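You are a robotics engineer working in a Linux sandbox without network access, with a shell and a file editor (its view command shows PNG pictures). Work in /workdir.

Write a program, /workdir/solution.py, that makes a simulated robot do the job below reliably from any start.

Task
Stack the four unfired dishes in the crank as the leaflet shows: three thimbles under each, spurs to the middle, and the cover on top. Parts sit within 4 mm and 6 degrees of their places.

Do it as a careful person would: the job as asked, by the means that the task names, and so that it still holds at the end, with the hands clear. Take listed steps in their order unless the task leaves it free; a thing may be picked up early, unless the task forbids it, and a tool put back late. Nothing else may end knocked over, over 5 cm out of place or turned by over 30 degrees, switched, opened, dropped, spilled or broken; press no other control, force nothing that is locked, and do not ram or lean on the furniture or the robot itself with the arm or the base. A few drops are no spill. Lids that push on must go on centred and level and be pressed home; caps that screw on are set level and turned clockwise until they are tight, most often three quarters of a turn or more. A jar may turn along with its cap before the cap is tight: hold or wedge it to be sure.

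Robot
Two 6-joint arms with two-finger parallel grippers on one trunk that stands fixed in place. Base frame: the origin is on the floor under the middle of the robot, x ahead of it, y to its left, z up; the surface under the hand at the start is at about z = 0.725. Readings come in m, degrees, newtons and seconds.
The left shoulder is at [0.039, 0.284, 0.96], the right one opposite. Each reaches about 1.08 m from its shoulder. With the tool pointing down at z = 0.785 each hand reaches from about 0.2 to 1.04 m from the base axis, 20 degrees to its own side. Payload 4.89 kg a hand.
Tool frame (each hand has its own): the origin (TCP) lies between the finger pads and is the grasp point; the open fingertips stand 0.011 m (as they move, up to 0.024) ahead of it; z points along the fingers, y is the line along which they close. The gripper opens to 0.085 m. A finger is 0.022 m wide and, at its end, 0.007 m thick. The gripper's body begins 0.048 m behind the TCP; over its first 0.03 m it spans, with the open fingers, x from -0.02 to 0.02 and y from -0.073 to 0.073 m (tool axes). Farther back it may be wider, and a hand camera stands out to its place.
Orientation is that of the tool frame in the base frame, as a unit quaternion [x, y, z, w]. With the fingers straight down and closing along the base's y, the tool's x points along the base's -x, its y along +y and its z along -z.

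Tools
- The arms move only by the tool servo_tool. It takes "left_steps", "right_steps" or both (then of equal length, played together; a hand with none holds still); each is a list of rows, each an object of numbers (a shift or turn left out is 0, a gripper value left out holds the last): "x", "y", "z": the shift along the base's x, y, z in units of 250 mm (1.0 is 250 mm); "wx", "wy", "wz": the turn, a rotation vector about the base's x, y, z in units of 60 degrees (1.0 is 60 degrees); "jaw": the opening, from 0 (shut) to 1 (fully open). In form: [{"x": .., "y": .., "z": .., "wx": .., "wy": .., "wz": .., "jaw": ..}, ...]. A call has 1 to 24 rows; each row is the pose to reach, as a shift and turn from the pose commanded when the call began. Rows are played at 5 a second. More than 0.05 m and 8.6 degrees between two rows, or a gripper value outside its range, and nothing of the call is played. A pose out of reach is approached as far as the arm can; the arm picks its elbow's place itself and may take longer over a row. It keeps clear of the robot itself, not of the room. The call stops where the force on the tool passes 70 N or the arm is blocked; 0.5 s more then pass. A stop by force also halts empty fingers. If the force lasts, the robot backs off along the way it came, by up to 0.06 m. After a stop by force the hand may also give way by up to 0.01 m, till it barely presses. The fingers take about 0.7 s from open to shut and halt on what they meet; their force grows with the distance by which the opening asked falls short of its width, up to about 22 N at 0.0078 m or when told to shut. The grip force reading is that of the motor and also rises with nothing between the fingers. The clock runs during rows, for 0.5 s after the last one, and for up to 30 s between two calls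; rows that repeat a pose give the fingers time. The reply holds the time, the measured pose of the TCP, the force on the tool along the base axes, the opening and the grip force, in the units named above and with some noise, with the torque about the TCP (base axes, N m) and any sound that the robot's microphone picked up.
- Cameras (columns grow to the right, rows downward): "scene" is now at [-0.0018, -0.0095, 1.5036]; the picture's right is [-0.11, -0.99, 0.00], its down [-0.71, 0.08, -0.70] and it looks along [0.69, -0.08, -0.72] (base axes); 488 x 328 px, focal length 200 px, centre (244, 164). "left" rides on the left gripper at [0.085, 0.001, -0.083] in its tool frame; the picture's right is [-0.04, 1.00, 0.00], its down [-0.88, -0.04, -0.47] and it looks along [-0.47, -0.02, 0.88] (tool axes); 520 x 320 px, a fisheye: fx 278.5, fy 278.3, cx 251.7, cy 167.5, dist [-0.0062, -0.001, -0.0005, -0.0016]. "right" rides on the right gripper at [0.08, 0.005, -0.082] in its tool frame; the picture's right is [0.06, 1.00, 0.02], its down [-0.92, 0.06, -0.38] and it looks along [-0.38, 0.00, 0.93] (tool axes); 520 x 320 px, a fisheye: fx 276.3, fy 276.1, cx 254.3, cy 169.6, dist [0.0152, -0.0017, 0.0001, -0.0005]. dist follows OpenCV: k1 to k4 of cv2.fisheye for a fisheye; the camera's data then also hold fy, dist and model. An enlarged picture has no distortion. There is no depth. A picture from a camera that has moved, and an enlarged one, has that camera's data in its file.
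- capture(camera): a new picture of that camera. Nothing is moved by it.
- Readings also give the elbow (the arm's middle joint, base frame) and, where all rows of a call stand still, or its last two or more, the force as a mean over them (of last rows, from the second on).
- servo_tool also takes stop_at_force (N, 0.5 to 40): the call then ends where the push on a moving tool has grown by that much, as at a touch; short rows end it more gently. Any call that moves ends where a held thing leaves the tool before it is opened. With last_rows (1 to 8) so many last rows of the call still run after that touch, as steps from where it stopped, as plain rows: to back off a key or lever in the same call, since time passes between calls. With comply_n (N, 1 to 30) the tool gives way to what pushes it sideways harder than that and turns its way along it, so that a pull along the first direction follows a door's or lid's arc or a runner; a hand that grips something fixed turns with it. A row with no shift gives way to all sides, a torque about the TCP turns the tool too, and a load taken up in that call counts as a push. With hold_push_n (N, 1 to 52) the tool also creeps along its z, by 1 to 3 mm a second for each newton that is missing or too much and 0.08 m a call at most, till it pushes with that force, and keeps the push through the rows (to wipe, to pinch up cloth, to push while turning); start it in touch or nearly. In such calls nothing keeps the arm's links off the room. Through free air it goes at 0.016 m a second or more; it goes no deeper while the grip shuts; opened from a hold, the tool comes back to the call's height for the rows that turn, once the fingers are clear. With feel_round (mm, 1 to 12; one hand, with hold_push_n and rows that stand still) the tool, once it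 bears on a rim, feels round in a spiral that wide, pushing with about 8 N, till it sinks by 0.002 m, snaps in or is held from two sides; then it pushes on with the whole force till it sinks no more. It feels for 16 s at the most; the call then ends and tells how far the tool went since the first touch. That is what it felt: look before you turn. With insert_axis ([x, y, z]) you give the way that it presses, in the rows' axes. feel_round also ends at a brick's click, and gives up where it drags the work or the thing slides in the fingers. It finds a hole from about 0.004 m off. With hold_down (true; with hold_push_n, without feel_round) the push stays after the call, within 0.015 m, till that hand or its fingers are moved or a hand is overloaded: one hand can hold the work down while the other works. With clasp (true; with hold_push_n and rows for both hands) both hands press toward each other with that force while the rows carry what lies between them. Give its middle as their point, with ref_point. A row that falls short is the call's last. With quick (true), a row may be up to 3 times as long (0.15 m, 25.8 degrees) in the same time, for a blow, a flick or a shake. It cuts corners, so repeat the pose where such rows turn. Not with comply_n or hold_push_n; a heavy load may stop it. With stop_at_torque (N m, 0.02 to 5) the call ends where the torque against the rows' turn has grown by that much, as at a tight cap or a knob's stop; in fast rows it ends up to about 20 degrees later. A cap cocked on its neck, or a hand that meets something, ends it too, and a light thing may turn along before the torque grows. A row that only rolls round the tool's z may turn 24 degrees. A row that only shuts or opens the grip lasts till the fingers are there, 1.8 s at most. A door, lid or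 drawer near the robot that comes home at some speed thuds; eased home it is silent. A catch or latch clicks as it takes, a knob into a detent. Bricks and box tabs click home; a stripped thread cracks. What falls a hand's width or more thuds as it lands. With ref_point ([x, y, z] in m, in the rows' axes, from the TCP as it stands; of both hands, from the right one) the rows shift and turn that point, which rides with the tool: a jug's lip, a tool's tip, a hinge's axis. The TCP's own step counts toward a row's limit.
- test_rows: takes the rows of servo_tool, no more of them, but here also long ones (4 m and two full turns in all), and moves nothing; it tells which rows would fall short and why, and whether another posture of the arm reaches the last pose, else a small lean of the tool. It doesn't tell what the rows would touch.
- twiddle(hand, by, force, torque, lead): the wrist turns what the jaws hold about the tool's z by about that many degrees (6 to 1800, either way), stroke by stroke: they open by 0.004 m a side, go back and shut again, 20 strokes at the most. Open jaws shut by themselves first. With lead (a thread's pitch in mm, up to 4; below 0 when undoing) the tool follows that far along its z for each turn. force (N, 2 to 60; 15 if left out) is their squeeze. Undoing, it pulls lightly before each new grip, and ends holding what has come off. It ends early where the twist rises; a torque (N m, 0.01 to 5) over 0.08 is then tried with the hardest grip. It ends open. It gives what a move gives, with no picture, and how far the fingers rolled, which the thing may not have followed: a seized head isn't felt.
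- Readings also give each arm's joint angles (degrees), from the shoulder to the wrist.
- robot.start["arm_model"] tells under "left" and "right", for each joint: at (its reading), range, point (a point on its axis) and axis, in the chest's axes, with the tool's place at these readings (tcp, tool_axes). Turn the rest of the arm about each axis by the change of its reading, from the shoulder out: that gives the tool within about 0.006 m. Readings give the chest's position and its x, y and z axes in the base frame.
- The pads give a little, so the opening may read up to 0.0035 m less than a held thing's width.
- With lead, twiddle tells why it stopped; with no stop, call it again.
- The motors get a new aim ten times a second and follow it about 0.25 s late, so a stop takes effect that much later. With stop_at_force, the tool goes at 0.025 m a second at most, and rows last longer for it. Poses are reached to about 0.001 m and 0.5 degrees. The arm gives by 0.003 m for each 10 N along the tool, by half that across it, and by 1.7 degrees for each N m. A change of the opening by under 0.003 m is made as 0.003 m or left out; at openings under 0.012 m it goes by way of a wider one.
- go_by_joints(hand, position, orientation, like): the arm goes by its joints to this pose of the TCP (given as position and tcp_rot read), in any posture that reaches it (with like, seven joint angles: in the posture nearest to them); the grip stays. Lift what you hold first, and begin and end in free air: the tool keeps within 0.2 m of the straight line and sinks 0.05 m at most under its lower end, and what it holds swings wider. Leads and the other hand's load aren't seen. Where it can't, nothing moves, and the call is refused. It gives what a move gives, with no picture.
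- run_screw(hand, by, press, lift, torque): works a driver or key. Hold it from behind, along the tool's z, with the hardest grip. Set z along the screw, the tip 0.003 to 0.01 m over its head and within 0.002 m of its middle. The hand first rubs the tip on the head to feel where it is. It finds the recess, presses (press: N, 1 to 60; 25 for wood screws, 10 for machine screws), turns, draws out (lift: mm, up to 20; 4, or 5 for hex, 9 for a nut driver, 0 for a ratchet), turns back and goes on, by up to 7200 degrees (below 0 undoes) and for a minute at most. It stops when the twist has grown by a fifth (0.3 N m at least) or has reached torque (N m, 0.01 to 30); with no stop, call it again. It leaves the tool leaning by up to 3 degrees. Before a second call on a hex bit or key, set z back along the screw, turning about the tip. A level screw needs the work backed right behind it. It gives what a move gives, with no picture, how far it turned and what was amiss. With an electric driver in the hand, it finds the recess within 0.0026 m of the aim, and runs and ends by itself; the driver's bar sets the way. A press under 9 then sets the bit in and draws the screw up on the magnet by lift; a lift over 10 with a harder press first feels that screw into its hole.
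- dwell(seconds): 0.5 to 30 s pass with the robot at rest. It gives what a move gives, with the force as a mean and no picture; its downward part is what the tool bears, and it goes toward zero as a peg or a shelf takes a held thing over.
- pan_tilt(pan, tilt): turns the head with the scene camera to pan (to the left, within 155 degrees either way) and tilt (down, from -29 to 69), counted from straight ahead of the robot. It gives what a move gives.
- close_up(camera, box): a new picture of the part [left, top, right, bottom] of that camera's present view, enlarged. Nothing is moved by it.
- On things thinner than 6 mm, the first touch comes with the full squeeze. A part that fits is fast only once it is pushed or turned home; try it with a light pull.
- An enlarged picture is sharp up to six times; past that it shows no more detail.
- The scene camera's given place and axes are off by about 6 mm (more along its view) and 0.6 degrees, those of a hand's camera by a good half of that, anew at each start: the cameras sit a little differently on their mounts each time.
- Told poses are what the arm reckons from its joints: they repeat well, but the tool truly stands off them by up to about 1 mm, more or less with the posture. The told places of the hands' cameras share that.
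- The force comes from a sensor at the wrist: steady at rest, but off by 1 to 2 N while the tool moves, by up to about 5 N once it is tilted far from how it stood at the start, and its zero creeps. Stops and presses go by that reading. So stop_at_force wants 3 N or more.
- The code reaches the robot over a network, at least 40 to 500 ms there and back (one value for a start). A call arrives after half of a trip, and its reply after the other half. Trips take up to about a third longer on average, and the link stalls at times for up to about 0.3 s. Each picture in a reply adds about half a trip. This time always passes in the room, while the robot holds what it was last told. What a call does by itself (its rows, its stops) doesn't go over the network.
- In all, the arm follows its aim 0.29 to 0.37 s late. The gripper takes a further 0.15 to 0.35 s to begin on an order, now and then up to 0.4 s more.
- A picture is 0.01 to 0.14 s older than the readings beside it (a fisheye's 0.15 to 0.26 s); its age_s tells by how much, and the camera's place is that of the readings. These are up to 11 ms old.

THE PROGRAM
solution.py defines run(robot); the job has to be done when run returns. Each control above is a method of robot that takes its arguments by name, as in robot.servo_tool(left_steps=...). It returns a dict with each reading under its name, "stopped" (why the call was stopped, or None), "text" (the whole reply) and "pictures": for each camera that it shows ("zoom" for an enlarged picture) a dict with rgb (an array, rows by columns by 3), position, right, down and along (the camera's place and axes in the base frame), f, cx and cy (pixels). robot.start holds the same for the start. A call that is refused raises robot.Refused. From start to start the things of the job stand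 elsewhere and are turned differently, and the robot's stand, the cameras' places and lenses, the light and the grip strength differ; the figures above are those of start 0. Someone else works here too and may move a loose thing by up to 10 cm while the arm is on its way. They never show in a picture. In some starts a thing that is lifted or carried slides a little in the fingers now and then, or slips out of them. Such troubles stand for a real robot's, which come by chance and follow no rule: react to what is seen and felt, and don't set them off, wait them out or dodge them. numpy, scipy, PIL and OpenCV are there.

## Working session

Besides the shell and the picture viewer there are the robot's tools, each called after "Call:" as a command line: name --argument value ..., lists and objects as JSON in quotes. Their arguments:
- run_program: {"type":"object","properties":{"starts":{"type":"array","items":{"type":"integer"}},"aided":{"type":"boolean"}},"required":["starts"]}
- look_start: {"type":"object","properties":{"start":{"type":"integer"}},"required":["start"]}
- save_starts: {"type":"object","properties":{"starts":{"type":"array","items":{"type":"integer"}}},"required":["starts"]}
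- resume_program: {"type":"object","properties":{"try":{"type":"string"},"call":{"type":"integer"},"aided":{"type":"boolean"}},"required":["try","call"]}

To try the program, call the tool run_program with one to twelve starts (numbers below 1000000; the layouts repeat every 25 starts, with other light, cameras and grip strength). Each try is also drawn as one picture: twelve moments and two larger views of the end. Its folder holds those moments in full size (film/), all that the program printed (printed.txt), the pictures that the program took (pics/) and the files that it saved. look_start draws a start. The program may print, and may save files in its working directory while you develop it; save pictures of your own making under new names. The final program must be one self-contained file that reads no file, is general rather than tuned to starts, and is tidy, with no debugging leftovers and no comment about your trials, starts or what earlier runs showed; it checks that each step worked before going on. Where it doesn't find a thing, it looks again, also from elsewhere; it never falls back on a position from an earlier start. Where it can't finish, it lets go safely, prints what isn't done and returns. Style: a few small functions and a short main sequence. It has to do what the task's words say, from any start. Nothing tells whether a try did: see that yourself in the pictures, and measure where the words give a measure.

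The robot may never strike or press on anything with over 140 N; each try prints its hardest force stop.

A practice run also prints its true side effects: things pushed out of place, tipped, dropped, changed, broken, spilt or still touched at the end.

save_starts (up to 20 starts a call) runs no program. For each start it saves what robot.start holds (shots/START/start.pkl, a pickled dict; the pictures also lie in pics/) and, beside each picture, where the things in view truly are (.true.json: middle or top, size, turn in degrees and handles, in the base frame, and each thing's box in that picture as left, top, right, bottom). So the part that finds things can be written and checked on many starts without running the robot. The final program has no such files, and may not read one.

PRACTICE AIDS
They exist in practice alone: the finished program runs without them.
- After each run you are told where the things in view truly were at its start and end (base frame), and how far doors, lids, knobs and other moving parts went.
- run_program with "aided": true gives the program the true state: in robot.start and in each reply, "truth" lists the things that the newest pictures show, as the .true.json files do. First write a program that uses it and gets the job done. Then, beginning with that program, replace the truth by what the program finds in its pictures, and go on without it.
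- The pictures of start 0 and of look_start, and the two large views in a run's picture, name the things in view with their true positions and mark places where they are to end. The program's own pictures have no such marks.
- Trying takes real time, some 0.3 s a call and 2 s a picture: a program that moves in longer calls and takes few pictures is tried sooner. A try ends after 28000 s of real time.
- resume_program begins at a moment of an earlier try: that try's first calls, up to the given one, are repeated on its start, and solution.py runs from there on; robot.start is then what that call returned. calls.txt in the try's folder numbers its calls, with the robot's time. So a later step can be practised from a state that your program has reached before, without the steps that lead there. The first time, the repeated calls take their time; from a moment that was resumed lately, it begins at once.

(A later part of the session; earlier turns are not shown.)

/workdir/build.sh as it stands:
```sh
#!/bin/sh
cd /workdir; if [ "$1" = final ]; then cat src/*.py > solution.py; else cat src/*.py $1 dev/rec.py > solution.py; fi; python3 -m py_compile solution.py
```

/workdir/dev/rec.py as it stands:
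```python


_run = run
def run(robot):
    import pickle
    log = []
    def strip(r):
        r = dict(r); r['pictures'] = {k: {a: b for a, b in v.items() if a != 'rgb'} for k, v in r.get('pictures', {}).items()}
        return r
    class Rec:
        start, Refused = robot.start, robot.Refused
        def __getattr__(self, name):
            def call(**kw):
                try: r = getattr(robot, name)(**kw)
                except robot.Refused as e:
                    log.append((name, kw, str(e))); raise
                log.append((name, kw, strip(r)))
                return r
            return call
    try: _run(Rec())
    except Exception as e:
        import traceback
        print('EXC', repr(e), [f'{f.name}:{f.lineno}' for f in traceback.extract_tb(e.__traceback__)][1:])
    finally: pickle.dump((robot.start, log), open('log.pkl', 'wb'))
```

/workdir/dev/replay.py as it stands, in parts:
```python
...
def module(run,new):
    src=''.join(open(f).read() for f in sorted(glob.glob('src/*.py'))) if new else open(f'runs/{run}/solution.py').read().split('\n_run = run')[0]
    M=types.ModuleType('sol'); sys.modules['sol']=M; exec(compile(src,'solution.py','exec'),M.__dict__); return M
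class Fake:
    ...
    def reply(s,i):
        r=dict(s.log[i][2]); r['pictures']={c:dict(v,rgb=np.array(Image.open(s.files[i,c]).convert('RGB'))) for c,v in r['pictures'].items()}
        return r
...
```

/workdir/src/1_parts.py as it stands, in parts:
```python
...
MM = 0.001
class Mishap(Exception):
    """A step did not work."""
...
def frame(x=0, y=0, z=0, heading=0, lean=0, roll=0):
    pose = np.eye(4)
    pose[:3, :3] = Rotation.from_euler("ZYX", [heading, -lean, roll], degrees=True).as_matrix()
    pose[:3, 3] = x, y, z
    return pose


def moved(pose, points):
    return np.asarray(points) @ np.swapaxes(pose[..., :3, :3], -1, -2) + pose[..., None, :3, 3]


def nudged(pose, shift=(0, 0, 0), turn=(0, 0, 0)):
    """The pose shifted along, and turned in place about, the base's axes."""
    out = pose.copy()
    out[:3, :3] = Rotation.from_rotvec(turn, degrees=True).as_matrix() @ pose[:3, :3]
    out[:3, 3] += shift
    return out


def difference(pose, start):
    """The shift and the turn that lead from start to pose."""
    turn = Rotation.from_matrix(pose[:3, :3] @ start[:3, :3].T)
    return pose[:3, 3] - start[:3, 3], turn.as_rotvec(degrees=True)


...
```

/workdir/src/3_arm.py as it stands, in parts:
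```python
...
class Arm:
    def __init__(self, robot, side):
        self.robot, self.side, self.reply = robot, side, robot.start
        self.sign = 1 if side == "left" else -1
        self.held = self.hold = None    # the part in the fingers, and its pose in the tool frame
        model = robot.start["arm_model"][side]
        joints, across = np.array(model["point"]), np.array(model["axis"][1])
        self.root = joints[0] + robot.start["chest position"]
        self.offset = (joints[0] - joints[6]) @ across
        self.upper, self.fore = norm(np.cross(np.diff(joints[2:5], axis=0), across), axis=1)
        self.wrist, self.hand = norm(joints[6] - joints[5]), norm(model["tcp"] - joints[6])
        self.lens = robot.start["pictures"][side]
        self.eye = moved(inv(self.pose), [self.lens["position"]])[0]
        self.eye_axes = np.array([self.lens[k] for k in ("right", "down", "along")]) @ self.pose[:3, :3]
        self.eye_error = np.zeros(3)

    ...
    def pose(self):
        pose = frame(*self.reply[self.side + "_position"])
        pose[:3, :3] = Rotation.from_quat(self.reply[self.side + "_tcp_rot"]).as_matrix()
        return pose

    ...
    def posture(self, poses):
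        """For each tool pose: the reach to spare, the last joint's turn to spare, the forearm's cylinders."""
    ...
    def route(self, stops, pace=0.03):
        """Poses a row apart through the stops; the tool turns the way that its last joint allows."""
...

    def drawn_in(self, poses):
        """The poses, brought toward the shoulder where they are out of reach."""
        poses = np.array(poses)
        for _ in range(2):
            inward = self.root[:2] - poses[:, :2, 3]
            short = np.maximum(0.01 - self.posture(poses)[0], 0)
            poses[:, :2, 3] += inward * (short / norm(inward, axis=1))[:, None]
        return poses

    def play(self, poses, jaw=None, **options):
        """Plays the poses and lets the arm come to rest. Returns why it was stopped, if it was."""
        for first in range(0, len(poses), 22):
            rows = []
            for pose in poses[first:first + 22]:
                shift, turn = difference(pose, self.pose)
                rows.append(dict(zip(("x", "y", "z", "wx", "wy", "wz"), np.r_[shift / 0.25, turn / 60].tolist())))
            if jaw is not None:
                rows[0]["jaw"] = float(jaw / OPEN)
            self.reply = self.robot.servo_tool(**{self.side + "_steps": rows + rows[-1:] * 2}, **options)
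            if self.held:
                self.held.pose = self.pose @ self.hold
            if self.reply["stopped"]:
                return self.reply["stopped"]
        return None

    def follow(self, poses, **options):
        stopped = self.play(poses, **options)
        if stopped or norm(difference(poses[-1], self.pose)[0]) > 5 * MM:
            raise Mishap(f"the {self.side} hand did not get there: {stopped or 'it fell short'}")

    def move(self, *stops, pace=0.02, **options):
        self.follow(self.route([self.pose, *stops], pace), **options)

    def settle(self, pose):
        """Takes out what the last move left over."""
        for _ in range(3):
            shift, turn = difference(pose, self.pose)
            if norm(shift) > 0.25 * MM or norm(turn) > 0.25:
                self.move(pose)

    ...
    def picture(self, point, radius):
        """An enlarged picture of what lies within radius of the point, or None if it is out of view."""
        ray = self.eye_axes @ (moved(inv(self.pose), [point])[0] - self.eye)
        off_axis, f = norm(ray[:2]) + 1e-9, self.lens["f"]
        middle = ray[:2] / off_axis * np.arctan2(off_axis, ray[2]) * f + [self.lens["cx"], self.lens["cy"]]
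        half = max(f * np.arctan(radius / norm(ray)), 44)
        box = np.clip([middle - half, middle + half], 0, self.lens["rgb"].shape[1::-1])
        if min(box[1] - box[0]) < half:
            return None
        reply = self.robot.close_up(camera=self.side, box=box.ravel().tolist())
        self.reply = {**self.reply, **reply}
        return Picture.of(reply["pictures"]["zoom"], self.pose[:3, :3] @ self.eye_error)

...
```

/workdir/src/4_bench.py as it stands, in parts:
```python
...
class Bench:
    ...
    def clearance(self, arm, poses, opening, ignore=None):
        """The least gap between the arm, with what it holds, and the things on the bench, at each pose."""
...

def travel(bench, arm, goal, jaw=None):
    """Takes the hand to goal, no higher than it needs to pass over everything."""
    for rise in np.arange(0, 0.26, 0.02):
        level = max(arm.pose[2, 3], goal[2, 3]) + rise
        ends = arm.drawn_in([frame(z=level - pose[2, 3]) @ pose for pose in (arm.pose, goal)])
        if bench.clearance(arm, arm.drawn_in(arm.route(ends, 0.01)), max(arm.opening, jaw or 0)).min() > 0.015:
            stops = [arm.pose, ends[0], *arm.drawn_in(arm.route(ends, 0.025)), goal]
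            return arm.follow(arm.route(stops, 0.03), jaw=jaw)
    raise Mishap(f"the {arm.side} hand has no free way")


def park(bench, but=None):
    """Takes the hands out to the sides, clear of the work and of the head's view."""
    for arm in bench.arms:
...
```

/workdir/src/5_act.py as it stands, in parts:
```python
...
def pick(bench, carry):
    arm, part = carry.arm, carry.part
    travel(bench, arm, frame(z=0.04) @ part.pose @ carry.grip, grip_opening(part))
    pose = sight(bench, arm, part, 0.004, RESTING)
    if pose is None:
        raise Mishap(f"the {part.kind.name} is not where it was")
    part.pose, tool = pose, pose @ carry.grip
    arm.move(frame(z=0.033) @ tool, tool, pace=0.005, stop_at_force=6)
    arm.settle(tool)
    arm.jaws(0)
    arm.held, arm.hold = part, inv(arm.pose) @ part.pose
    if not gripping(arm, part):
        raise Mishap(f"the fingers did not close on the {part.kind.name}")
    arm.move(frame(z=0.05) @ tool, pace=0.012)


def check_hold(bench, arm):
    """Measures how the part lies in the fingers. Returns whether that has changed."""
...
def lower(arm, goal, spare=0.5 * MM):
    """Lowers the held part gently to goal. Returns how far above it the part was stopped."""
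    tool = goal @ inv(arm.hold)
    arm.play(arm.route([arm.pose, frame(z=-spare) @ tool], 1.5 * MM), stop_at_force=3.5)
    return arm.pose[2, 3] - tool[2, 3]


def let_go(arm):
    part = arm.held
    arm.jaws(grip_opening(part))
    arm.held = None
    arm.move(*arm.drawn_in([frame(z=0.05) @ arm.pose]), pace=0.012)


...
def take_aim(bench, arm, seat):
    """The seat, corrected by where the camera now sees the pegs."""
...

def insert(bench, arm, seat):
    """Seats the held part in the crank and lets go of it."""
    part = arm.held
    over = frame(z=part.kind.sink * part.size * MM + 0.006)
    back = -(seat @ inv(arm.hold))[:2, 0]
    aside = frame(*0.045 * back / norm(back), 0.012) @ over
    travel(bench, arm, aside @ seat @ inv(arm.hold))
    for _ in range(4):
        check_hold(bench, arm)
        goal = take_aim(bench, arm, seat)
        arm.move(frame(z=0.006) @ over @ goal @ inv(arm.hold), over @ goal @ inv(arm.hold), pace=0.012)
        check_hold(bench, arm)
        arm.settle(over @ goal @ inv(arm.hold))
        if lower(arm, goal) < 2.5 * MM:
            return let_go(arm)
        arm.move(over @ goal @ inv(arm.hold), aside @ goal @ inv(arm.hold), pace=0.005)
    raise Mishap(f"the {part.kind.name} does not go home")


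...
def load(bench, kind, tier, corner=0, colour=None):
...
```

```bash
    wrap('lower',lambda r,a,*x,**k:print(f'  lower {r*1000:.1f} F',a.reply[a.side+'_force'],'w',a.opening))
    init=M.Mishap.__init__
    M.Mishap.__init__=lambda s,*a:(print(f'!! #{R.i} MISHAP',*a),init(s,*a))[1]
if __name__=='__main__':
    run=sys.argv[1]; M=module(run,'-n' in sys.argv); R=Fake(run,'-v' in sys.argv); trace(M,R)
    try: M.run(R)
    except (End,M.Mishap,R.Refused) as e: print('END',e)
EOF
./build.sh; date
```

```text
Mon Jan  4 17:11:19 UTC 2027
```

Call:
run_program --starts '[0]' --aided true

```text
start 0: the program ran to its end; ended at 71 s after 37 calls; force stops 0; side effects: thimble is still touched; picture: runs/008_start0/film.png
truly, at the start (base frame, m): crank base middle [0.885, -0.045, 0.736], turned -98.0 degrees; kiln thimble middle [0.743, 0.292, 0.745], turned 29.0 degrees; kiln thimble middle [0.647, -0.206, 0.745], turned 61.0 degrees; kiln thimble middle [0.659, 0.307, 0.745], turned 138.0 degrees; unfired dish middle [0.856, -0.267, 0.735], turned 152.0 degrees; kiln thimble middle [0.741, -0.379, 0.745], turned -63.0 degrees; kiln thimble middle [0.682, 0.214, 0.745], turned 69.0 degrees; kiln thimble middle [0.746, -0.323, 0.745], turned -176.0 degrees; unfired dish middle [0.775, 0.13, 0.735], turned -131.0 degrees; kiln thimble middle [0.65, 0.134, 0.745], turned 22.0 degrees; kiln thimble middle [0.704, -0.43, 0.745], turned 176.0 degrees; kiln thimble middle [0.629, 0.071, 0.745], turned 67.0 degrees; unfired dish middle [0.985, 0.31, 0.735], turned 25.0 degrees; kiln thimble middle [0.65, -0.333, 0.745], turned -163.0 degrees; kiln thimble middle [0.869, 0.125, 0.745], turned -120.0 degrees; kiln thimble middle [0.768, -0.236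, 0.745], turned 126.0 degrees
truly, at the end (base frame, m): crank base middle [0.885, -0.045, 0.736], turned -98.0 degrees; kiln thimble middle [0.743, 0.292, 0.745], turned 29.0 degrees; kiln thimble middle [0.647, -0.206, 0.745], turned 61.0 degrees; kiln thimble middle [0.659, 0.307, 0.745], turned 138.0 degrees; unfired dish middle [0.856, -0.267, 0.735], turned 152.0 degrees; kiln thimble middle [0.741, -0.379, 0.745], turned -63.0 degrees; kiln thimble middle [0.682, 0.214, 0.745], turned 69.0 degrees; kiln thimble middle [0.746, -0.323, 0.745], turned -176.0 degrees; unfired dish middle [0.775, 0.13, 0.735], turned -131.0 degrees; kiln thimble middle [0.65, 0.134, 0.745], turned 22.0 degrees; kiln thimble middle [0.704, -0.43, 0.745], turned 176.0 degrees; kiln thimble middle [0.629, 0.071, 0.745], turned 67.0 degrees; unfired dish middle [0.985, 0.31, 0.735], turned 25.0 degrees; kiln thimble middle [0.65, -0.333, 0.745], turned -163.0 degrees; kiln thimble middle [0.869, 0.095, 0.791], turned -68.0 degrees; kiln thimble middle [0.768, -0.236, 0.745], turned 126.0 degrees
EXC Refused('row 1 steps farther than a row can; nothing moved') ['run:868', 'load:855', 'try_load:845', 'insert:799', 'travel:494', 'follow:394', 'play:386', 'call:885', 'call:68', '_answer:54']
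```

```bash
cd /workdir; time python3 dev/replay.py 008_start0 -v; python3 -c "
import pickle,numpy as np
np.set_printoptions(precision=3,suppress=True)
s,l=pickle.load(open('runs/008_start0/log.pkl','rb'))
for n,k,r in l[-2:]: print(np.array([list(x.values())[:6] for x in k['left_steps']])[[0,1,2,-4,-3]], r if isinstance(r,str) else r['left_joint angles'])"
```

```text
calib True [ 4.  -0.   1.7]
calib True [-4.1  2.2  1. ]
  #3 t=8.2 l [329.4 679.8 979.9] F [-1.1, 0.1, -1.2] w 0.0853 
  #4 t=9.8 l [330.3 680.7 980.1] F [-1.3, -0.5, -0.5] w 0.0853 
  #5 t=15.7 r [ 329.7 -679.5 1006.6] F [0.4, 0.1, 0.5] w 0.0853 
  #6 t=17.3 r [ 329.7 -680.4  980.6] F [-0.2, 0.3, 1.0] w 0.0853 
#15 survey True b0.67 d0.80 d0.78 c0.78 d0.78 d0.74 t0.79 t0.78 t0.78 t0.76 t0.76 t0.74 t0.72 t0.69 t0.69 t0.67 t0.67 t0.65
#20 read_leaflet s=0.93 [1011.8 -124.1  735.4] 1.0 d [-35.1 -84.6   8.7] [ 1.  -0.5  2.7]
order [[-15.0, 3.0, 12.0], [42.0, -12.0, -31.0], [6.0, 3.0, -9.0], [24.0, 13.0, -37.0]]
  #21 t=38.7 r [ 652.3 -276.7  987.8] F [0.3, -1.0, 0.0] w 0.0853 
  #22 t=42.3 r [804.9 -84.7 988.6] F [0.4, -1.7, -1.4] w 0.0853 
#23 measure_base base r s=0.87 [870.1 -42.7 719.2] -8.3 d [ 3.3 -3.2 -5.4] [ 0.   0.  -0.3]
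  #24 t=45.9 r [821.  -70.8 839.7] F [0.9, -1.2, -0.9] w 0.0853 
#25 measure_base base r s=0.88 [869.7 -43.4 721.3] -8.2 d [ 2.9 -3.9 -3.4] [ 0.   0.  -0.3]
size 0.9860 height 0.7244
  #26 t=49.8 r [835.2 100.6 814.6] F [0.2, -0.8, -0.9] w 0.0853 
#27 look_at thimble r s=0.86 [872.1 129.9 724.6] -120.2 d [ 1.4  0.2 -0.2] [0. 0. 0.]
== #27 n=0 thimble right cost 6.0 final True rel 168.8 lean 25 head 48.6->-19.5 goal [929.  -52.2 737.1] 171.8
  #28 t=53.4 r [868.  125.1 798.6] F [1.1, -0.8, -0.9] w 0.0403 
#29 pick thimble r s=0.74 [872.  130.  724.3] -120.1 d [-0.1  0.1 -0.3] [0.  0.  0.1]
  #30 t=57.4 r [868.  125.2 758.3] F [0.4, -0.7, -0.3] w 0.0403 
  #31 t=59.0 r [867.9 125.  758. ] F [0.8, -1.0, -0.4] w 0.0403 
  #32 t=60.6 r [868.  125.  758.1] F [0.5, -1.0, -0.5] w 0.0403 
  #33 t=62.2 r [867.9 125.1 758.1] F [0.5, -1.1, -0.9] w 0.0403 
  #34 t=64.8 r [867.9 126.  757.8] F [1.2, -1.1, -0.7] w 0.0231 
  #35 t=67.3 r [867.  125.3 808.1] F [0.6, -0.7, -1.7] w 0.0231 
  #36 t=70.8 r [867.6  95.2 808.3] F [1.0, -0.5, -0.2] w 0.0229 right hand out of reach, approached as far as the arm can: row 12 (row 12: joint 3 at its end (1 is at the shoulder); short by 0.003 m and 7.0 degrees)
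  REFUSED row 1 steps farther than a row can; nothing moved
END row 1 steps farther than a row can; nothing moved
real	0m9.289s
user	0m9.361s
sys	0m0.280s
Traceback (most recent call last):
  File "<string>", line 5, in <module>
    for n,k,r in l[-2:]: print(np.array([list(x.values())[:6] for x in k['left_steps']])[[0,1,2,-4,-3]], r if isinstance(r,str) else r['left_joint angles'])
                                                                       ~^^^^^^^^^^^^^^
KeyError: 'left_steps'
```

```bash
cd /workdir; cat > dev/t3.py <<'EOF'
import sys; sys.path[:0]=['dev','.']
from replay import *
run=sys.argv[1]; M=module(run,True); R=Fake(run); A={s:M.Arm(R,s) for s in('left','right')}
np.set_printoptions(precision=2)
print({k:getattr(A['right'],k) for k in('offset','upper','fore','wrist','hand')})
for i,(n,k,r) in enumerate(R.log):
    if isinstance(r,str): continue
    if n=='close_up' and k['camera']!='scene':
        a=A[k['camera']]; p0=a.pose; a.reply={**a.reply,**r}; d,t=M.difference(a.pose,p0)
        if int(sys.argv[2])<=i+1<=int(sys.argv[3]): print(i+1,'pic',d*1000,t,list(r)[:5], (M.moved(np.linalg.inv(a.pose),[r['pictures']['zoom']['position']])[0]-a.eye)*1000)
    if n!='servo_tool': continue
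    h='left' if 'left_steps' in k else 'right'; a=A[h]; p0=a.pose
    P=np.array([M.nudged(p0,np.array([x[c] for c in 'xyz'])*.25,np.array([x['w'+c] for c in 'xyz'])*60) for x in k[h+'_steps']])
    a.reply=r; d,t=M.difference(a.pose,P[-1]); sp=a.posture(a.pose[None])
    D=a.upper+a.fore-sp[0][0]
    if int(sys.argv[2])<=i+1<=int(sys.argv[3]): print(i+1,len(P),'err',d*1000,t,'minreach %.1f'%(a.posture(P)[0].min()*1000),'elbow %.1f'%np.degrees(np.arccos((D*D-a.upper**2-a.fore**2)/2/a.upper/a.fore)),'turn %.1f'%sp[1][0],r[h+'_joint angles'])
EOF
python3 dev/t3.py 008_start0 21 40
```

```text
{'offset': np.float64(-0.13402224), 'upper': np.float64(0.4250342082104382), 'fore': np.float64(0.39198666281793665), 'wrist': np.float64(0.14140314706540305), 'hand': np.float64(0.14200003521126325)}
21 24 err [ 0.64  0.19 -0.66] [ 0.28  0.36 -0.19] minreach 357.2 elbow 111.4 turn 76.8 [-7.4, 14.4, 0.0, 99.5, 115.1, 69.6, 94.4]
22 13 err [-0.08  0.04  0.14] [-0.06  0.09  0.1 ] minreach 199.7 elbow 81.9 turn 21.0 [10.3, 34.5, 0.0, 79.0, 139.6, 75.0, 152.1]
23 pic [0. 0. 0.] [0. 0. 0.] ['stopped', 'text', '2.67 times; it has an f, cx and cy of its own', 'truth', 'pictures'] [-0.16 -0.28  0.24]
24 9 err [ 0.29  0.45 -0.2 ] [-0.06  0.09  0.1 ] minreach 179.7 elbow 78.1 turn 20.3 [11.2, 47.4, 0.0, 80.9, 154.6, 75.3, 152.9]
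25 pic [0. 0. 0.] [0. 0. 0.] ['stopped', 'text', '1.45 times; it has an f, cx and cy of its own', 'truth', 'pictures'] [-0.32 -0.19 -0.19]
26 11 err [-0.5   0.25 -0.1 ] [-0.01 -0.21 -0.06] minreach 77.9 elbow 50.6 turn 17.4 [22.9, 62.1, 0.0, 52.6, 137.7, 79.7, 156.5]
27 pic [0. 0. 0.] [0. 0. 0.] ['stopped', 'text', '3.43 times; it has an f, cx and cy of its own', 'truth', 'pictures'] [-0.27 -0.05 -0.08]
28 6 err [ 0.12 -0.03  0.22] [-0.01 -0.21 -0.08] minreach 35.4 elbow 33.9 turn 16.8 [23.6, 70.5, 0.0, 37.7, 131.3, 79.9, 157.1]
29 pic [0. 0. 0.] [0. 0. 0.] ['stopped', 'text', '4.23 times; it has an f, cx and cy of its own', 'truth', 'pictures'] [-0.39 -0.2  -0.13]
30 11 err [ 0.18 -0.06  0.24] [-0.01 -0.21 -0.14] minreach 29.8 elbow 31.1 turn 16.8 [23.6, 73.6, 0.0, 37.6, 134.3, 79.9, 157.2]
31 3 err [ 0.08 -0.26 -0.06] [-0.08  0.27 -0.22] minreach 29.8 elbow 31.0 turn 16.7 [23.5, 73.7, 0.0, 37.2, 133.6, 79.7, 157.2]
32 3 err [ 0.18 -0.26  0.04] [-0.05  0.23  0.3 ] minreach 29.8 elbow 31.0 turn 17.2 [23.5, 73.8, 0.0, 37.1, 133.4, 79.5, 156.7]
33 3 err [ 0.08 -0.16  0.04] [-0.06 -0.29  0.26] minreach 29.8 elbow 31.1 turn 17.2 [23.5, 73.6, 0.0, 37.6, 134.2, 79.7, 156.6]
34 5 err [ 0.   0.9 -0.3] [ 0.07  0.09 -0.5 ] minreach 29.9 elbow 30.8 turn 16.7 [23.6, 73.7, 0.0, 37.4, 134.2, 80.0, 157.2]
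35 7 err [-0.82  0.04  0.04] [-0.11 -0.19  0.27] minreach 31.0 elbow 34.7 turn 17.2 [23.6, 69.8, 0.0, 37.8, 130.6, 79.7, 156.7]
36 24 err [12.02 30.57  0.2 ] [  0.03  -0.03 -40.96] minreach 10.0 elbow 31.2 turn 73.8 [18.3, 85.2, 0.0, 1.1, 90.0, 65.1, 98.3]
```

```bash
cd /workdir; cat > dev/ed.py <<'EOF'
import glob
def sub(a,b):
    hits=[f for f in glob.glob('/workdir/src/*.py') if a in open(f).read()]
    assert len(hits)==1 and open(hits[0]).read().count(a)==1,(hits,a)
    s=open(hits[0]).read(); open(hits[0],'w').write(s.replace(a,b))
def func(name,new,indent=''):
    import re
    for f in glob.glob('/workdir/src/*.py'):
        s=open(f).read()
        m=re.search(r'^'+indent+r'def '+name+r'\(.*\n(?:(?:'+indent+r' .*)?\n)*?(?=\n*(?:^'+(' {0,%d}'%len(indent))+r'\S|\Z))',s,re.M)
        if m:
            new=new.strip('\n'); rest=s[m.end():]
            open(f,'w').write(s[:m.start()]+(new+'\n'+rest if new else rest.lstrip('\n'))); return
    raise KeyError(name)
EOF
cat > /tmp/e.py <<'EOF'
import sys; sys.path[:0]=['/workdir/dev']
from ed import *
sub('''        self.wrist, self.hand = norm(joints[6] - joints[5]), norm(model["tcp"] - joints[6])
''','''        self.wrist, self.hand = abs(np.array(model["axis"][5:]) @ (model["tcp"] - joints[5]))
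''')
sub('''        self.reply = {**self.reply, **reply}
''','')
func('drawn_in','''
    def drawn_in(self, poses, spare=0.01):
        """The poses, brought toward the shoulder where they have less reach than this to spare."""
        poses = np.array(poses)
        for _ in range(2):
            inward = self.root[:2] - poses[:, :2, 3]
            short = np.maximum(spare - self.posture(poses)[0], 0)
            poses[:, :2, 3] += inward * (short / norm(inward, axis=1))[:, None]
        return poses
''','    ')
sub('''                return self.reply["stopped"]
        return None
''','''                return self.reply["stopped"]
            shift, turn = difference(pose, self.pose)
            if norm(shift) > 6 * MM or norm(turn) > 2.5:
                return "it fell short"
        return None
''')
func('follow','''
    def follow(self, poses, **options):
        stopped = self.play(poses, **options)
        if stopped:
            raise Mishap(f"the {self.side} hand did not get there: {stopped}")
''','    ')
func('settle','''
    def descend(self, pose, heights, pace=0.005, **options):
        """Comes down over the pose in stages; each takes out the error that the one before left.

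        The wrist is not turned, so that the play in its joints stays as it is.
        """
        point = self.hold[:3, 3] if self.held else np.zeros(3)
        for height in heights:
            x, y, z = (moved(pose, [point]) - moved(self.pose, [point]))[0] + [0, 0, height]
            stopped = self.play([frame(x, y, step) @ self.pose for step in np.linspace(0, z, int(abs(z) / pace) + 2)[1:]],
                                **options)
            if stopped:
                return stopped
        return None
''','    ')
func('travel','''
def travel(bench, arm, goal, jaw=None):
    """Takes the hand to goal, no higher than it needs to pass over everything."""
    for rise in np.arange(0, 0.26, 0.02):
        level = max(arm.pose[2, 3], goal[2, 3]) + rise
        ends = arm.drawn_in([frame(z=level - pose[2, 3]) @ pose for pose in (arm.pose, goal)])
        way = arm.route(ends, 0.025)
        from_end = np.minimum(np.arange(len(way)), np.arange(len(way))[::-1])
        way = [ends[0], *arm.drawn_in(way, np.minimum(0.01 + 0.005 * from_end, 0.08))]
        if bench.clearance(arm, arm.route(way, 0.01), max(arm.opening, jaw or 0)).min() > 0.012:
            return arm.follow(arm.route([arm.pose, *way, goal], 0.03), jaw=jaw)
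    raise Mishap(f"the {arm.side} hand has no free way")
''')
sub('''    arm.move(frame(z=0.033) @ tool, tool, pace=0.005, stop_at_force=6)
    arm.settle(tool)
''','''    if arm.descend(tool, [0], stop_at_force=5):
        raise Mishap(f"something is in the way of the fingers at the {part.kind.name}")
''')
sub('''    arm.play(arm.route([arm.pose, frame(z=-spare) @ tool], 1.5 * MM), stop_at_force=3.5)
''','''    arm.descend(tool, [-spare], 1.5 * MM, stop_at_force=3.5)
''')
func('insert','''
def insert(bench, arm, seat):
    """Seats the held part in the crank and lets go of it."""
    part = arm.held
    pegs = part.kind.sink * part.size * MM
    back = -(seat @ inv(arm.hold))[:2, 0]
    over, aside = frame(z=pegs + 0.016), frame(*0.045 * back / norm(back), pegs + 0.016)
    travel(bench, arm, aside @ seat @ inv(arm.hold))
    for _ in range(4):
        check_hold(bench, arm)
        goal = take_aim(bench, arm, seat)
        arm.move(over @ goal @ inv(arm.hold), pace=0.012)
        arm.descend(goal @ inv(arm.hold), [pegs + 0.009, pegs + 0.003], 0.003)
        if not check_hold(bench, arm) and lower(arm, goal) < 2.5 * MM:
            return let_go(arm)
        arm.move(over @ goal @ inv(arm.hold), aside @ goal @ inv(arm.hold), pace=0.005)
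    raise Mishap(f"the {part.kind.name} does not go home")
''')
EOF
python3 /tmp/e.py; python3 dev/t3.py 008_start0 34 40; ./build.sh
```

```text
{'offset': np.float64(-0.13402224), 'upper': np.float64(0.4250342082104382), 'fore': np.float64(0.39198666281793665), 'wrist': np.float64(0.09997986), 'hand': np.float64(0.24203844)}
34 5 err [ 0.   0.9 -0.3] [ 0.07  0.09 -0.5 ] minreach 43.8 elbow 37.5 turn 17.7 [23.6, 73.7, 0.0, 37.4, 134.2, 80.0, 157.2]
35 7 err [-0.82  0.04  0.04] [-0.11 -0.19  0.27] minreach 43.0 elbow 37.8 turn 18.3 [23.6, 69.8, 0.0, 37.8, 130.6, 79.7, 156.7]
36 24 err [12.02 30.57  0.2 ] [  0.03  -0.03 -40.96] minreach -53.1 elbow 3.8 turn 76.7 [18.3, 85.2, 0.0, 1.1, 90.0, 65.1, 98.3]
```

Call:
run_program --starts '[0]' --aided true

```text
start 0: the program ran to its end; ended at 58 s after 28 calls; force stops 0; side effects: none; picture: runs/009_start0/film.png
truly, at the start (base frame, m): crank base middle [0.885, -0.045, 0.736], turned -98.0 degrees; kiln thimble middle [0.743, 0.292, 0.745], turned 29.0 degrees; kiln thimble middle [0.647, -0.206, 0.745], turned 61.0 degrees; kiln thimble middle [0.659, 0.307, 0.745], turned 138.0 degrees; unfired dish middle [0.856, -0.267, 0.735], turned 152.0 degrees; kiln thimble middle [0.741, -0.379, 0.745], turned -63.0 degrees; kiln thimble middle [0.682, 0.214, 0.745], turned 69.0 degrees; kiln thimble middle [0.746, -0.323, 0.745], turned -176.0 degrees; unfired dish middle [0.775, 0.13, 0.735], turned -131.0 degrees; kiln thimble middle [0.65, 0.134, 0.745], turned 22.0 degrees; kiln thimble middle [0.704, -0.43, 0.745], turned 176.0 degrees; kiln thimble middle [0.629, 0.071, 0.745], turned 67.0 degrees; unfired dish middle [0.985, 0.31, 0.735], turned 25.0 degrees; kiln thimble middle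 [0.65, -0.333, 0.745], turned -163.0 degrees; kiln thimble middle [0.869, 0.125, 0.745], turned -120.0 degrees; kiln thimble middle [0.768, -0.236, 0.745], turned 126.0 degrees
truly, at the end (base frame, m): crank base middle [0.885, -0.045, 0.736], turned -98.0 degrees; kiln thimble middle [0.743, 0.292, 0.745], turned 29.0 degrees; kiln thimble middle [0.647, -0.206, 0.745], turned 61.0 degrees; kiln thimble middle [0.659, 0.307, 0.745], turned 138.0 degrees; unfired dish middle [0.856, -0.267, 0.735], turned 152.0 degrees; kiln thimble middle [0.741, -0.379, 0.745], turned -63.0 degrees; kiln thimble middle [0.682, 0.214, 0.745], turned 69.0 degrees; kiln thimble middle [0.746, -0.323, 0.745], turned -176.0 degrees; unfired dish middle [0.775, 0.13, 0.735], turned -131.0 degrees; kiln thimble middle [0.65, 0.134, 0.745], turned 22.0 degrees; kiln thimble middle [0.704, -0.43, 0.745], turned 176.0 degrees; kiln thimble middle [0.629, 0.071, 0.745], turned 67.0 degrees; unfired dish middle [0.985, 0.31, 0.735], turned 25.0 degrees; kiln thimble middle [0.65, -0.333, 0.745], turned -163.0 degrees; kiln thimble middle [0.869, 0.125, 0.745], turned -120.0 degrees; kiln thimble middle [0.768, -0.236, 0.745], turned 126.0 degrees
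EXC Refused('row 2 steps farther than a row can; nothing moved') ['run:878', 'load:865', 'try_load:847', 'look_at:718', 'travel:505', 'follow:397', 'play:386', 'call:895', 'call:68', '_answer:54']
```

```bash
cd /workdir; python3 dev/replay.py 009_start0 > v/log.txt; head -70 v/log.txt | tail -62; tail -2 v/log.txt
```

```text
calib True [ 4.  -0.   1.7]
calib True [-4.1  2.2  1. ]
#15 survey True b0.67 d0.80 d0.78 c0.78 d0.77 d0.75 t0.78 t0.78 t0.78 t0.76 t0.76 t0.75 t0.72 t0.69 t0.69 t0.67 t0.65 t0.65
#20 read_leaflet s=0.93 [1011.7 -124.   735.4] 1.0 d [-35.1 -84.5   8.8] [ 1.  -0.5  2.7]
order [[-15.0, 3.0, 12.0], [42.0, -12.0, -31.0], [6.0, 3.0, -9.0], [25.0, 13.0, -38.0]]
#23 measure_base base r s=0.84 [870.  -42.7 719.2] -8.3 d [ 3.2 -3.2 -5.4] [ 0.   0.  -0.3]
#25 measure_base base r s=0.88 [869.7 -43.3 721.2] -8.2 d [ 2.8 -3.8 -3.4] [ 0.   0.  -0.2]
size 0.9862 height 0.7243
  REFUSED row 2 steps farther than a row can; nothing moved
END row 2 steps farther than a row can; nothing moved
  REFUSED row 2 steps farther than a row can; nothing moved
END row 2 steps farther than a row can; nothing moved
```

```bash
cd /workdir && cat src/1_parts.py src/2_vision.py
```

```text
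"""Loads the dish crank: four tiers of three thimbles and a dish, then the cover.

Parts are found by fitting edge models to enlarged pictures. The fingers lean, with the hand's
camera on top, which gives them reach and a view from above. Poses are 4 x 4 matrices in metres,
angles are in degrees, and the parts' shapes are in millimetres at their nominal size.
"""
import itertools
from dataclasses import dataclass

import cv2
import numpy as np
from numpy.linalg import inv, norm
from scipy import ndimage
from scipy.optimize import linear_sum_assignment
from scipy.spatial import ConvexHull
from scipy.spatial.transform import Rotation

MM = 0.001


class Mishap(Exception):
    """A step did not work."""


# ---------------------------------------------------------------- poses

def frame(x=0, y=0, z=0, heading=0, lean=0, roll=0):
    pose = np.eye(4)
    pose[:3, :3] = Rotation.from_euler("ZYX", [heading, -lean, roll], degrees=True).as_matrix()
    pose[:3, 3] = x, y, z
    return pose


def moved(pose, points):
    return np.asarray(points) @ np.swapaxes(pose[..., :3, :3], -1, -2) + pose[..., None, :3, 3]


def nudged(pose, shift=(0, 0, 0), turn=(0, 0, 0)):
    """The pose shifted along, and turned in place about, the base's axes."""
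    out = pose.copy()
    out[:3, :3] = Rotation.from_rotvec(turn, degrees=True).as_matrix() @ pose[:3, :3]
    out[:3, 3] += shift
    return out


def difference(pose, start):
    """The shift and the turn that lead from start to pose."""
    turn = Rotation.from_matrix(pose[:3, :3] @ start[:3, :3].T)
    return pose[:3, 3] - start[:3, 3], turn.as_rotvec(degrees=True)


def apart(a, b):
    return norm(a[:2, 3] - b[:2, 3])


# ---------------------------------------------------------------- the parts

PEG_CIRCLE, BASE_TOP, TIER, PEG, SPUR_TOP = 61.1, 12.9, 30, 10, 7
CORNERS = PEG_CIRCLE * np.array([[1, 0], [-0.5, 0.866], [-0.5, -0.866]])


def ring(radius, z, centres=((0, 0),)):
    """A level outline at this distance round one centre or several."""
    angles = np.radians(np.arange(5, 360, 10))
    out, centres = np.c_[np.cos(angles), np.sin(angles)], np.array(centres)
    return np.c_[centres[np.argmax(out @ centres.T, 1)] + radius * out, np.full(len(out), z)]


def peg(z, centre=(0, 0)):
    return [ring(4, z + PEG, [centre]), ring(5.9, z + 7.7, [centre]), ring(5.9, z, [centre])]


def plate_bulk(radius, top):
    return [(*corner * out, top / 2, radius + 31 * (1 - out), top / 2)
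            for corner in CORNERS for out in (0.25, 0.65, 1)]


@dataclass(eq=False)
class Kind:
    name: str
    count: int
    solids: list        # convex pieces from the top down, each a list of rings from the top down
    bulk: list          # upright cylinders (x, y, z, radius, half height) to keep clear of
    period: int         # the turn after which it looks the same
    grips: list = ()    # (x, y, z, heading, lean) of the middle of the pads
    width: float = 0    # between the pads
    sink: float = PEG   # how far below the tips of the pegs it sits in the crank


LEANS = (15, 25, 35, 45)
BASE = Kind("base", 1, [*(peg(BASE_TOP, c) for c in CORNERS),
                        [ring(26.85, z, 0.991 * CORNERS) for z in (12.4, 0)]],
            plate_bulk(27, BASE_TOP) + [(*c, 18, 6, 5) for c in CORNERS], 120)
COVER = Kind("cover", 1, [[ring(12.2, 25.3), ring(12.2, 8)], *([ring(6.55, 8, [c])] for c in CORNERS),
                          [ring(15.5, z, CORNERS) for z in (8, 0)]],
             plate_bulk(16, 8) + [(0, 0, 17, 13, 9)], 120,
             [(0, 0, 22.5, a, lean) for a in range(0, 360, 15) for lean in LEANS], 24.4)
DISH = Kind("dish", 4, [[ring(42.7, 20)], [ring(47.65, 20), ring(46.7, 0)]],
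            [(0, 0, 10, 48, 10)], 15,
            [(45 * np.cos(np.radians(a)), 45 * np.sin(np.radians(a)), 17.5, a + side, lean)
             for a in range(0, 360, 15) for side in (-90, 90) for lean in LEANS],
            5, TIER + PEG - SPUR_TOP)
THIMBLE = Kind("thimble", 12, [peg(TIER), [ring(11.43, TIER), ring(11.43, -0.3)],
                               [[(x, y, SPUR_TOP) for x, y in ((11.2, -5.1), (25.7, -2), (25.7, 2), (11.2, 5.1))]]],
               [(0, 0, 12, 12.5, 12), (0, 0, 18, 12.5, 12), (0, 0, 34, 6, 6), (19, 0, 4, 7, 3)], 360,
               [(0, 0, 20.5, a + back, lean) for a in np.arange(-45, 46, 11.25) for back in (0, 180)
                for lean in LEANS[1:]], 23.5)
SHEET = [[[(0, 0.21, 0), (0.299, 0.21, 0), (0.299, -0.21, 0), (0, -0.21, 0)]]]


@dataclass(eq=False)
class Part:
    kind: Kind
    pose: np.ndarray
    size: float = 1.0
    colour: np.ndarray = None
    seen_close: bool = False

    @property
    def shape(self):
        return [[np.array(r) * self.size * MM for r in solid] for solid in self.kind.solids]

    def point(self, x=0, y=0, z=15):
        return moved(self.pose, np.array([[x, y, z]]) * self.size * MM)[0]

    @property
    def radius(self):
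        return max(norm(r[:, :2], axis=1).max() for solid in self.shape for r in solid)

    def hulls(self):
        return [moved(self.pose, np.vstack(solid)) for solid in self.shape]

    def bulk(self, pose=None):
        return cylinders(self.pose if pose is None else pose, np.array(self.kind.bulk) * self.size * MM)

    def grips(self):
        """Tool poses in the part's own frame."""
        return np.array([frame(*np.multiply(g[:3], self.size * MM), *g[3:], 180) @ frame(z=-15 * MM)
                         for g in self.kind.grips])


def cylinders(pose, rows):
    centres = moved(pose, rows[:, :3])
    return np.concatenate([centres, np.broadcast_to(rows[:, 3:], (*centres.shape[:-1], 2))], -1)


# ---------------------------------------------------------------- vision

class Picture:
    """A pinhole picture with its edges, as complex numbers at twice the gradient's angle."""

    def __init__(self, rgb, position, axes, f, centre):
        self.rgb, self.position, self.axes, self.f = rgb, position, axes, f
        self.matrix = np.array([[f, 0, centre[0]], [0, f, centre[1]], [0, 0, 1]]) @ axes
        soft = cv2.GaussianBlur(np.sqrt(rgb.astype(np.float32) + 10), (0, 0), 0.9) / 32
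        self.edge = ((cv2.Scharr(soft, -1, 1, 0) + 1j * cv2.Scharr(soft, -1, 0, 1)) ** 2).sum(2)
        self.grain = max(6 * np.median(abs(self.edge[::3, ::3])), 0.004)

    @classmethod
    def of(cls, data, shift=0):
        axes = np.array([data["right"], data["down"], data["along"]])
        return cls(data["rgb"], data["position"] + shift, axes, data["f"], (data["cx"] - 0.5, data["cy"] - 0.5))

    def project(self, points):
        p = (points - self.position) @ self.matrix.T
        return p[..., :2] / p[..., 2:]

    def on_level(self, uv, z):
        ray = np.linalg.solve(self.matrix, [*uv, 1])
        return self.position + ray * (z - self.position[2]) / ray[2]

    def colour(self, points):
        """The hue at these points, as log ratios that don't depend on the exposure."""
        u, v = np.rint(self.project(points)).astype(int).clip(0, np.array(self.rgb.shape[1::-1]) - 1).T
        level = np.log(np.median(self.rgb[v, u], 0) + 5)
        return level - level.mean()

    def plan(self, middle, half, pixel):
        """A square round middle as the camera would see it if it looked straight down."""
        n, f, axes = int(2 * half / pixel), (self.position[2] - middle[2]) / pixel, np.diag([1.0, -1, -1])
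        u, v = n / 2 - (axes @ (middle - self.position))[:2] / pixel
        fine = np.array([[3 * f, 0, 3 * u + 1], [0, 3 * f, 3 * v + 1], [0, 0, 1]]) @ axes
        rgb = cv2.warpPerspective(self.rgb, fine @ inv(self.matrix), (3 * n, 3 * n),
                                  borderMode=cv2.BORDER_REPLICATE)
        return Picture(cv2.resize(rgb, (n, n), interpolation=cv2.INTER_AREA), self.position, axes, f, (u, v))


def outline(pic, shape, pose, hide=()):
    """Points along the shape's visible edges, and the edges' normals in the picture."""
    masks = [ConvexHull(pic.project(hull)).equations for hull in hide]
    spacing = np.ptp(pic.project(moved(pose, np.vstack([s[0] for s in shape]))), axis=0).sum() / 80
    points, normals = [], []
    for rings in shape:
        corners, top = moved(pose, np.vstack(rings)), np.arange(len(rings[0]))
        hull = ConvexHull(pic.project(corners))
        a, b = np.unique(np.sort(np.r_[hull.simplices, np.c_[top, np.roll(top, 1)]]), axis=0).T
        sides = (hull.points[b] - hull.points[a]) @ [1, 1j]
        ends = np.r_[0, np.cumsum(abs(sides))]
        share, k = np.modf(np.interp(np.arange(spacing / 2, ends[-1], spacing), ends, range(len(ends))))
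        k = k.astype(int)
        along = corners[a[k]] + share[:, None] * (corners[b[k]] - corners[a[k]])
        uv = pic.project(along)
        seen = ((uv > 2) & (uv < np.array(pic.rgb.shape[1::-1]) - 3)).all(1)
        for mask in masks:
            seen &= (uv @ mask[:, :2].T + mask[:, 2]).max(1) > min(spacing, 4)
        points.append(along[seen])
        normals.append((1j * sides[k] / abs(sides[k]))[seen])
        masks.append(hull.equations)
    return np.vstack(points), np.concatenate(normals)


def match(pic, shape, guess, turns, span, hide=(), keep=2):
    """The best (pose, score) pairs within span of guess, on its level, at one of these turns."""
    corners = np.vstack([r for solid in shape for r in solid])
    middle = moved(guess, [corners.mean(0)])[0]
    pixel = norm(corners - corners.mean(0), axis=1).max() / 28
    plan = pic.plan(middle, span + 48 * pixel, pixel)
    field = plan.edge / (abs(plan.edge) + plan.grain)
    field = cv2.GaussianBlur(np.dstack([field.real, field.imag]).astype(np.float32), (0, 0), 0.7)
    poses, scores = [frame(*middle, turn) @ frame(*-middle) @ guess for turn in turns], []
    for pose in poses:
        points, normals = outline(plan, shape, pose, hide)
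        u, v = np.rint(plan.project(points) - plan.project(middle) + 47).astype(int).clip(0, 94).T
        template = np.zeros((95, 95, 2), np.float32)
        np.add.at(template, (v, u), np.c_[(normals ** 2).real, (normals ** 2).imag] / max(len(u), 25))
        scores.append(cv2.matchTemplate(field, template, cv2.TM_CCORR))
    best, which = np.max(scores, 0), np.argmax(scores, 0)
    peaks = sorted(np.argwhere(best == ndimage.maximum_filter(best, 15)), key=lambda p: -best[tuple(p)])
    return [(nudged(poses[which[v, u]], plan.on_level((u + 47, v + 47), middle[2]) - middle), best[v, u])
            for v, u in peaks[:keep]]


def nearest_edges(pic, points, normals, reach):
    """How many pixels along its normal each point's edge lies, and how clear that edge is (0 to 1)."""
    steps = np.arange(-int(reach) - 2, int(reach) + 3)
    at = (pic.project(points) @ [1, 1j])[:, None] + normals[:, None] * steps
    edge = ndimage.map_coordinates(pic.edge, [at.imag, at.real], order=1)
    edge = np.sqrt(np.maximum((edge * normals[:, None].conj() ** 2).real, 0) / pic.grain)
    before, here, after, steps = edge[:, :-2], edge[:, 1:-1], edge[:, 2:], steps[1:-1]
    offset = steps + ((after - before) / np.maximum(4 * here - 2 * before - 2 * after, 1e-6)).clip(-1, 1)
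    peak = here * ((here >= before) & (here > after))
    best = np.arange(len(peak)), np.argmax(peak / (peak + 3) / (1 + (steps / reach) ** 2), 1)
    return offset[best], peak[best] ** 2 / (peak[best] ** 2 + 1)


def fit(pic, shape, guess, slack, hide=()):
    """Pulls the shape onto the picture's edges. Returns its pose and the share of its edges found.

    slack tells how freely it may shift (mm) along and turn about each of the base's axes.
    """
    pose, total, slack = guess, np.zeros(6), np.multiply(slack, [MM, MM, MM, 1, 1, 1])
    extent = np.ptp(pic.project(moved(pose, np.vstack([s[0] for s in shape]))), axis=0).max()
    for share in (0.05, 0.05, 0.03, 0.02, 0.012, 0.008, 0.008):
        reach = max(share * extent, 2.5)
        points, normals = outline(pic, shape, pose, hide)
        if len(points) < 25:
            return guess, 0
        offset, weight = nearest_edges(pic, points, normals, reach)
        weight /= 1 + (2 * offset / reach) ** 4
        motions = [*np.eye(3), *(np.cross(axis, points - pose[:3, 3]) for axis in np.radians(np.eye(3)))]
        flow = np.array([pic.project(points + 0.01 * s * m) for s, m in zip(slack, motions)]) - pic.project(points)
        slope = (100 * flow @ [1, 1j] * normals.conj()).real
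        total += np.linalg.solve(slope * weight @ slope.T + 4 * np.eye(6), slope @ (weight * offset) - 4 * total)
        pose = nudged(guess, *np.split(total * slack, 2))
    return pose, weight.mean()


FOUND = 0.6
RESTING, FREE = (5, 5, 0.5, 0, 0, 5), (3, 3, 3, 3, 3, 3)


def all_turns(kind):
    return {DISH: [0], THIMBLE: range(0, 360, 8)}.get(kind, range(-60, 60, 4))


def locate(pic, shape, guess, turns, span, slack, hide=()):
    fits = [fit(pic, shape, pose, slack, hide) for pose, _ in match(pic, shape, guess, turns, span, hide)]
    return max(fits, key=lambda found: found[1])
```

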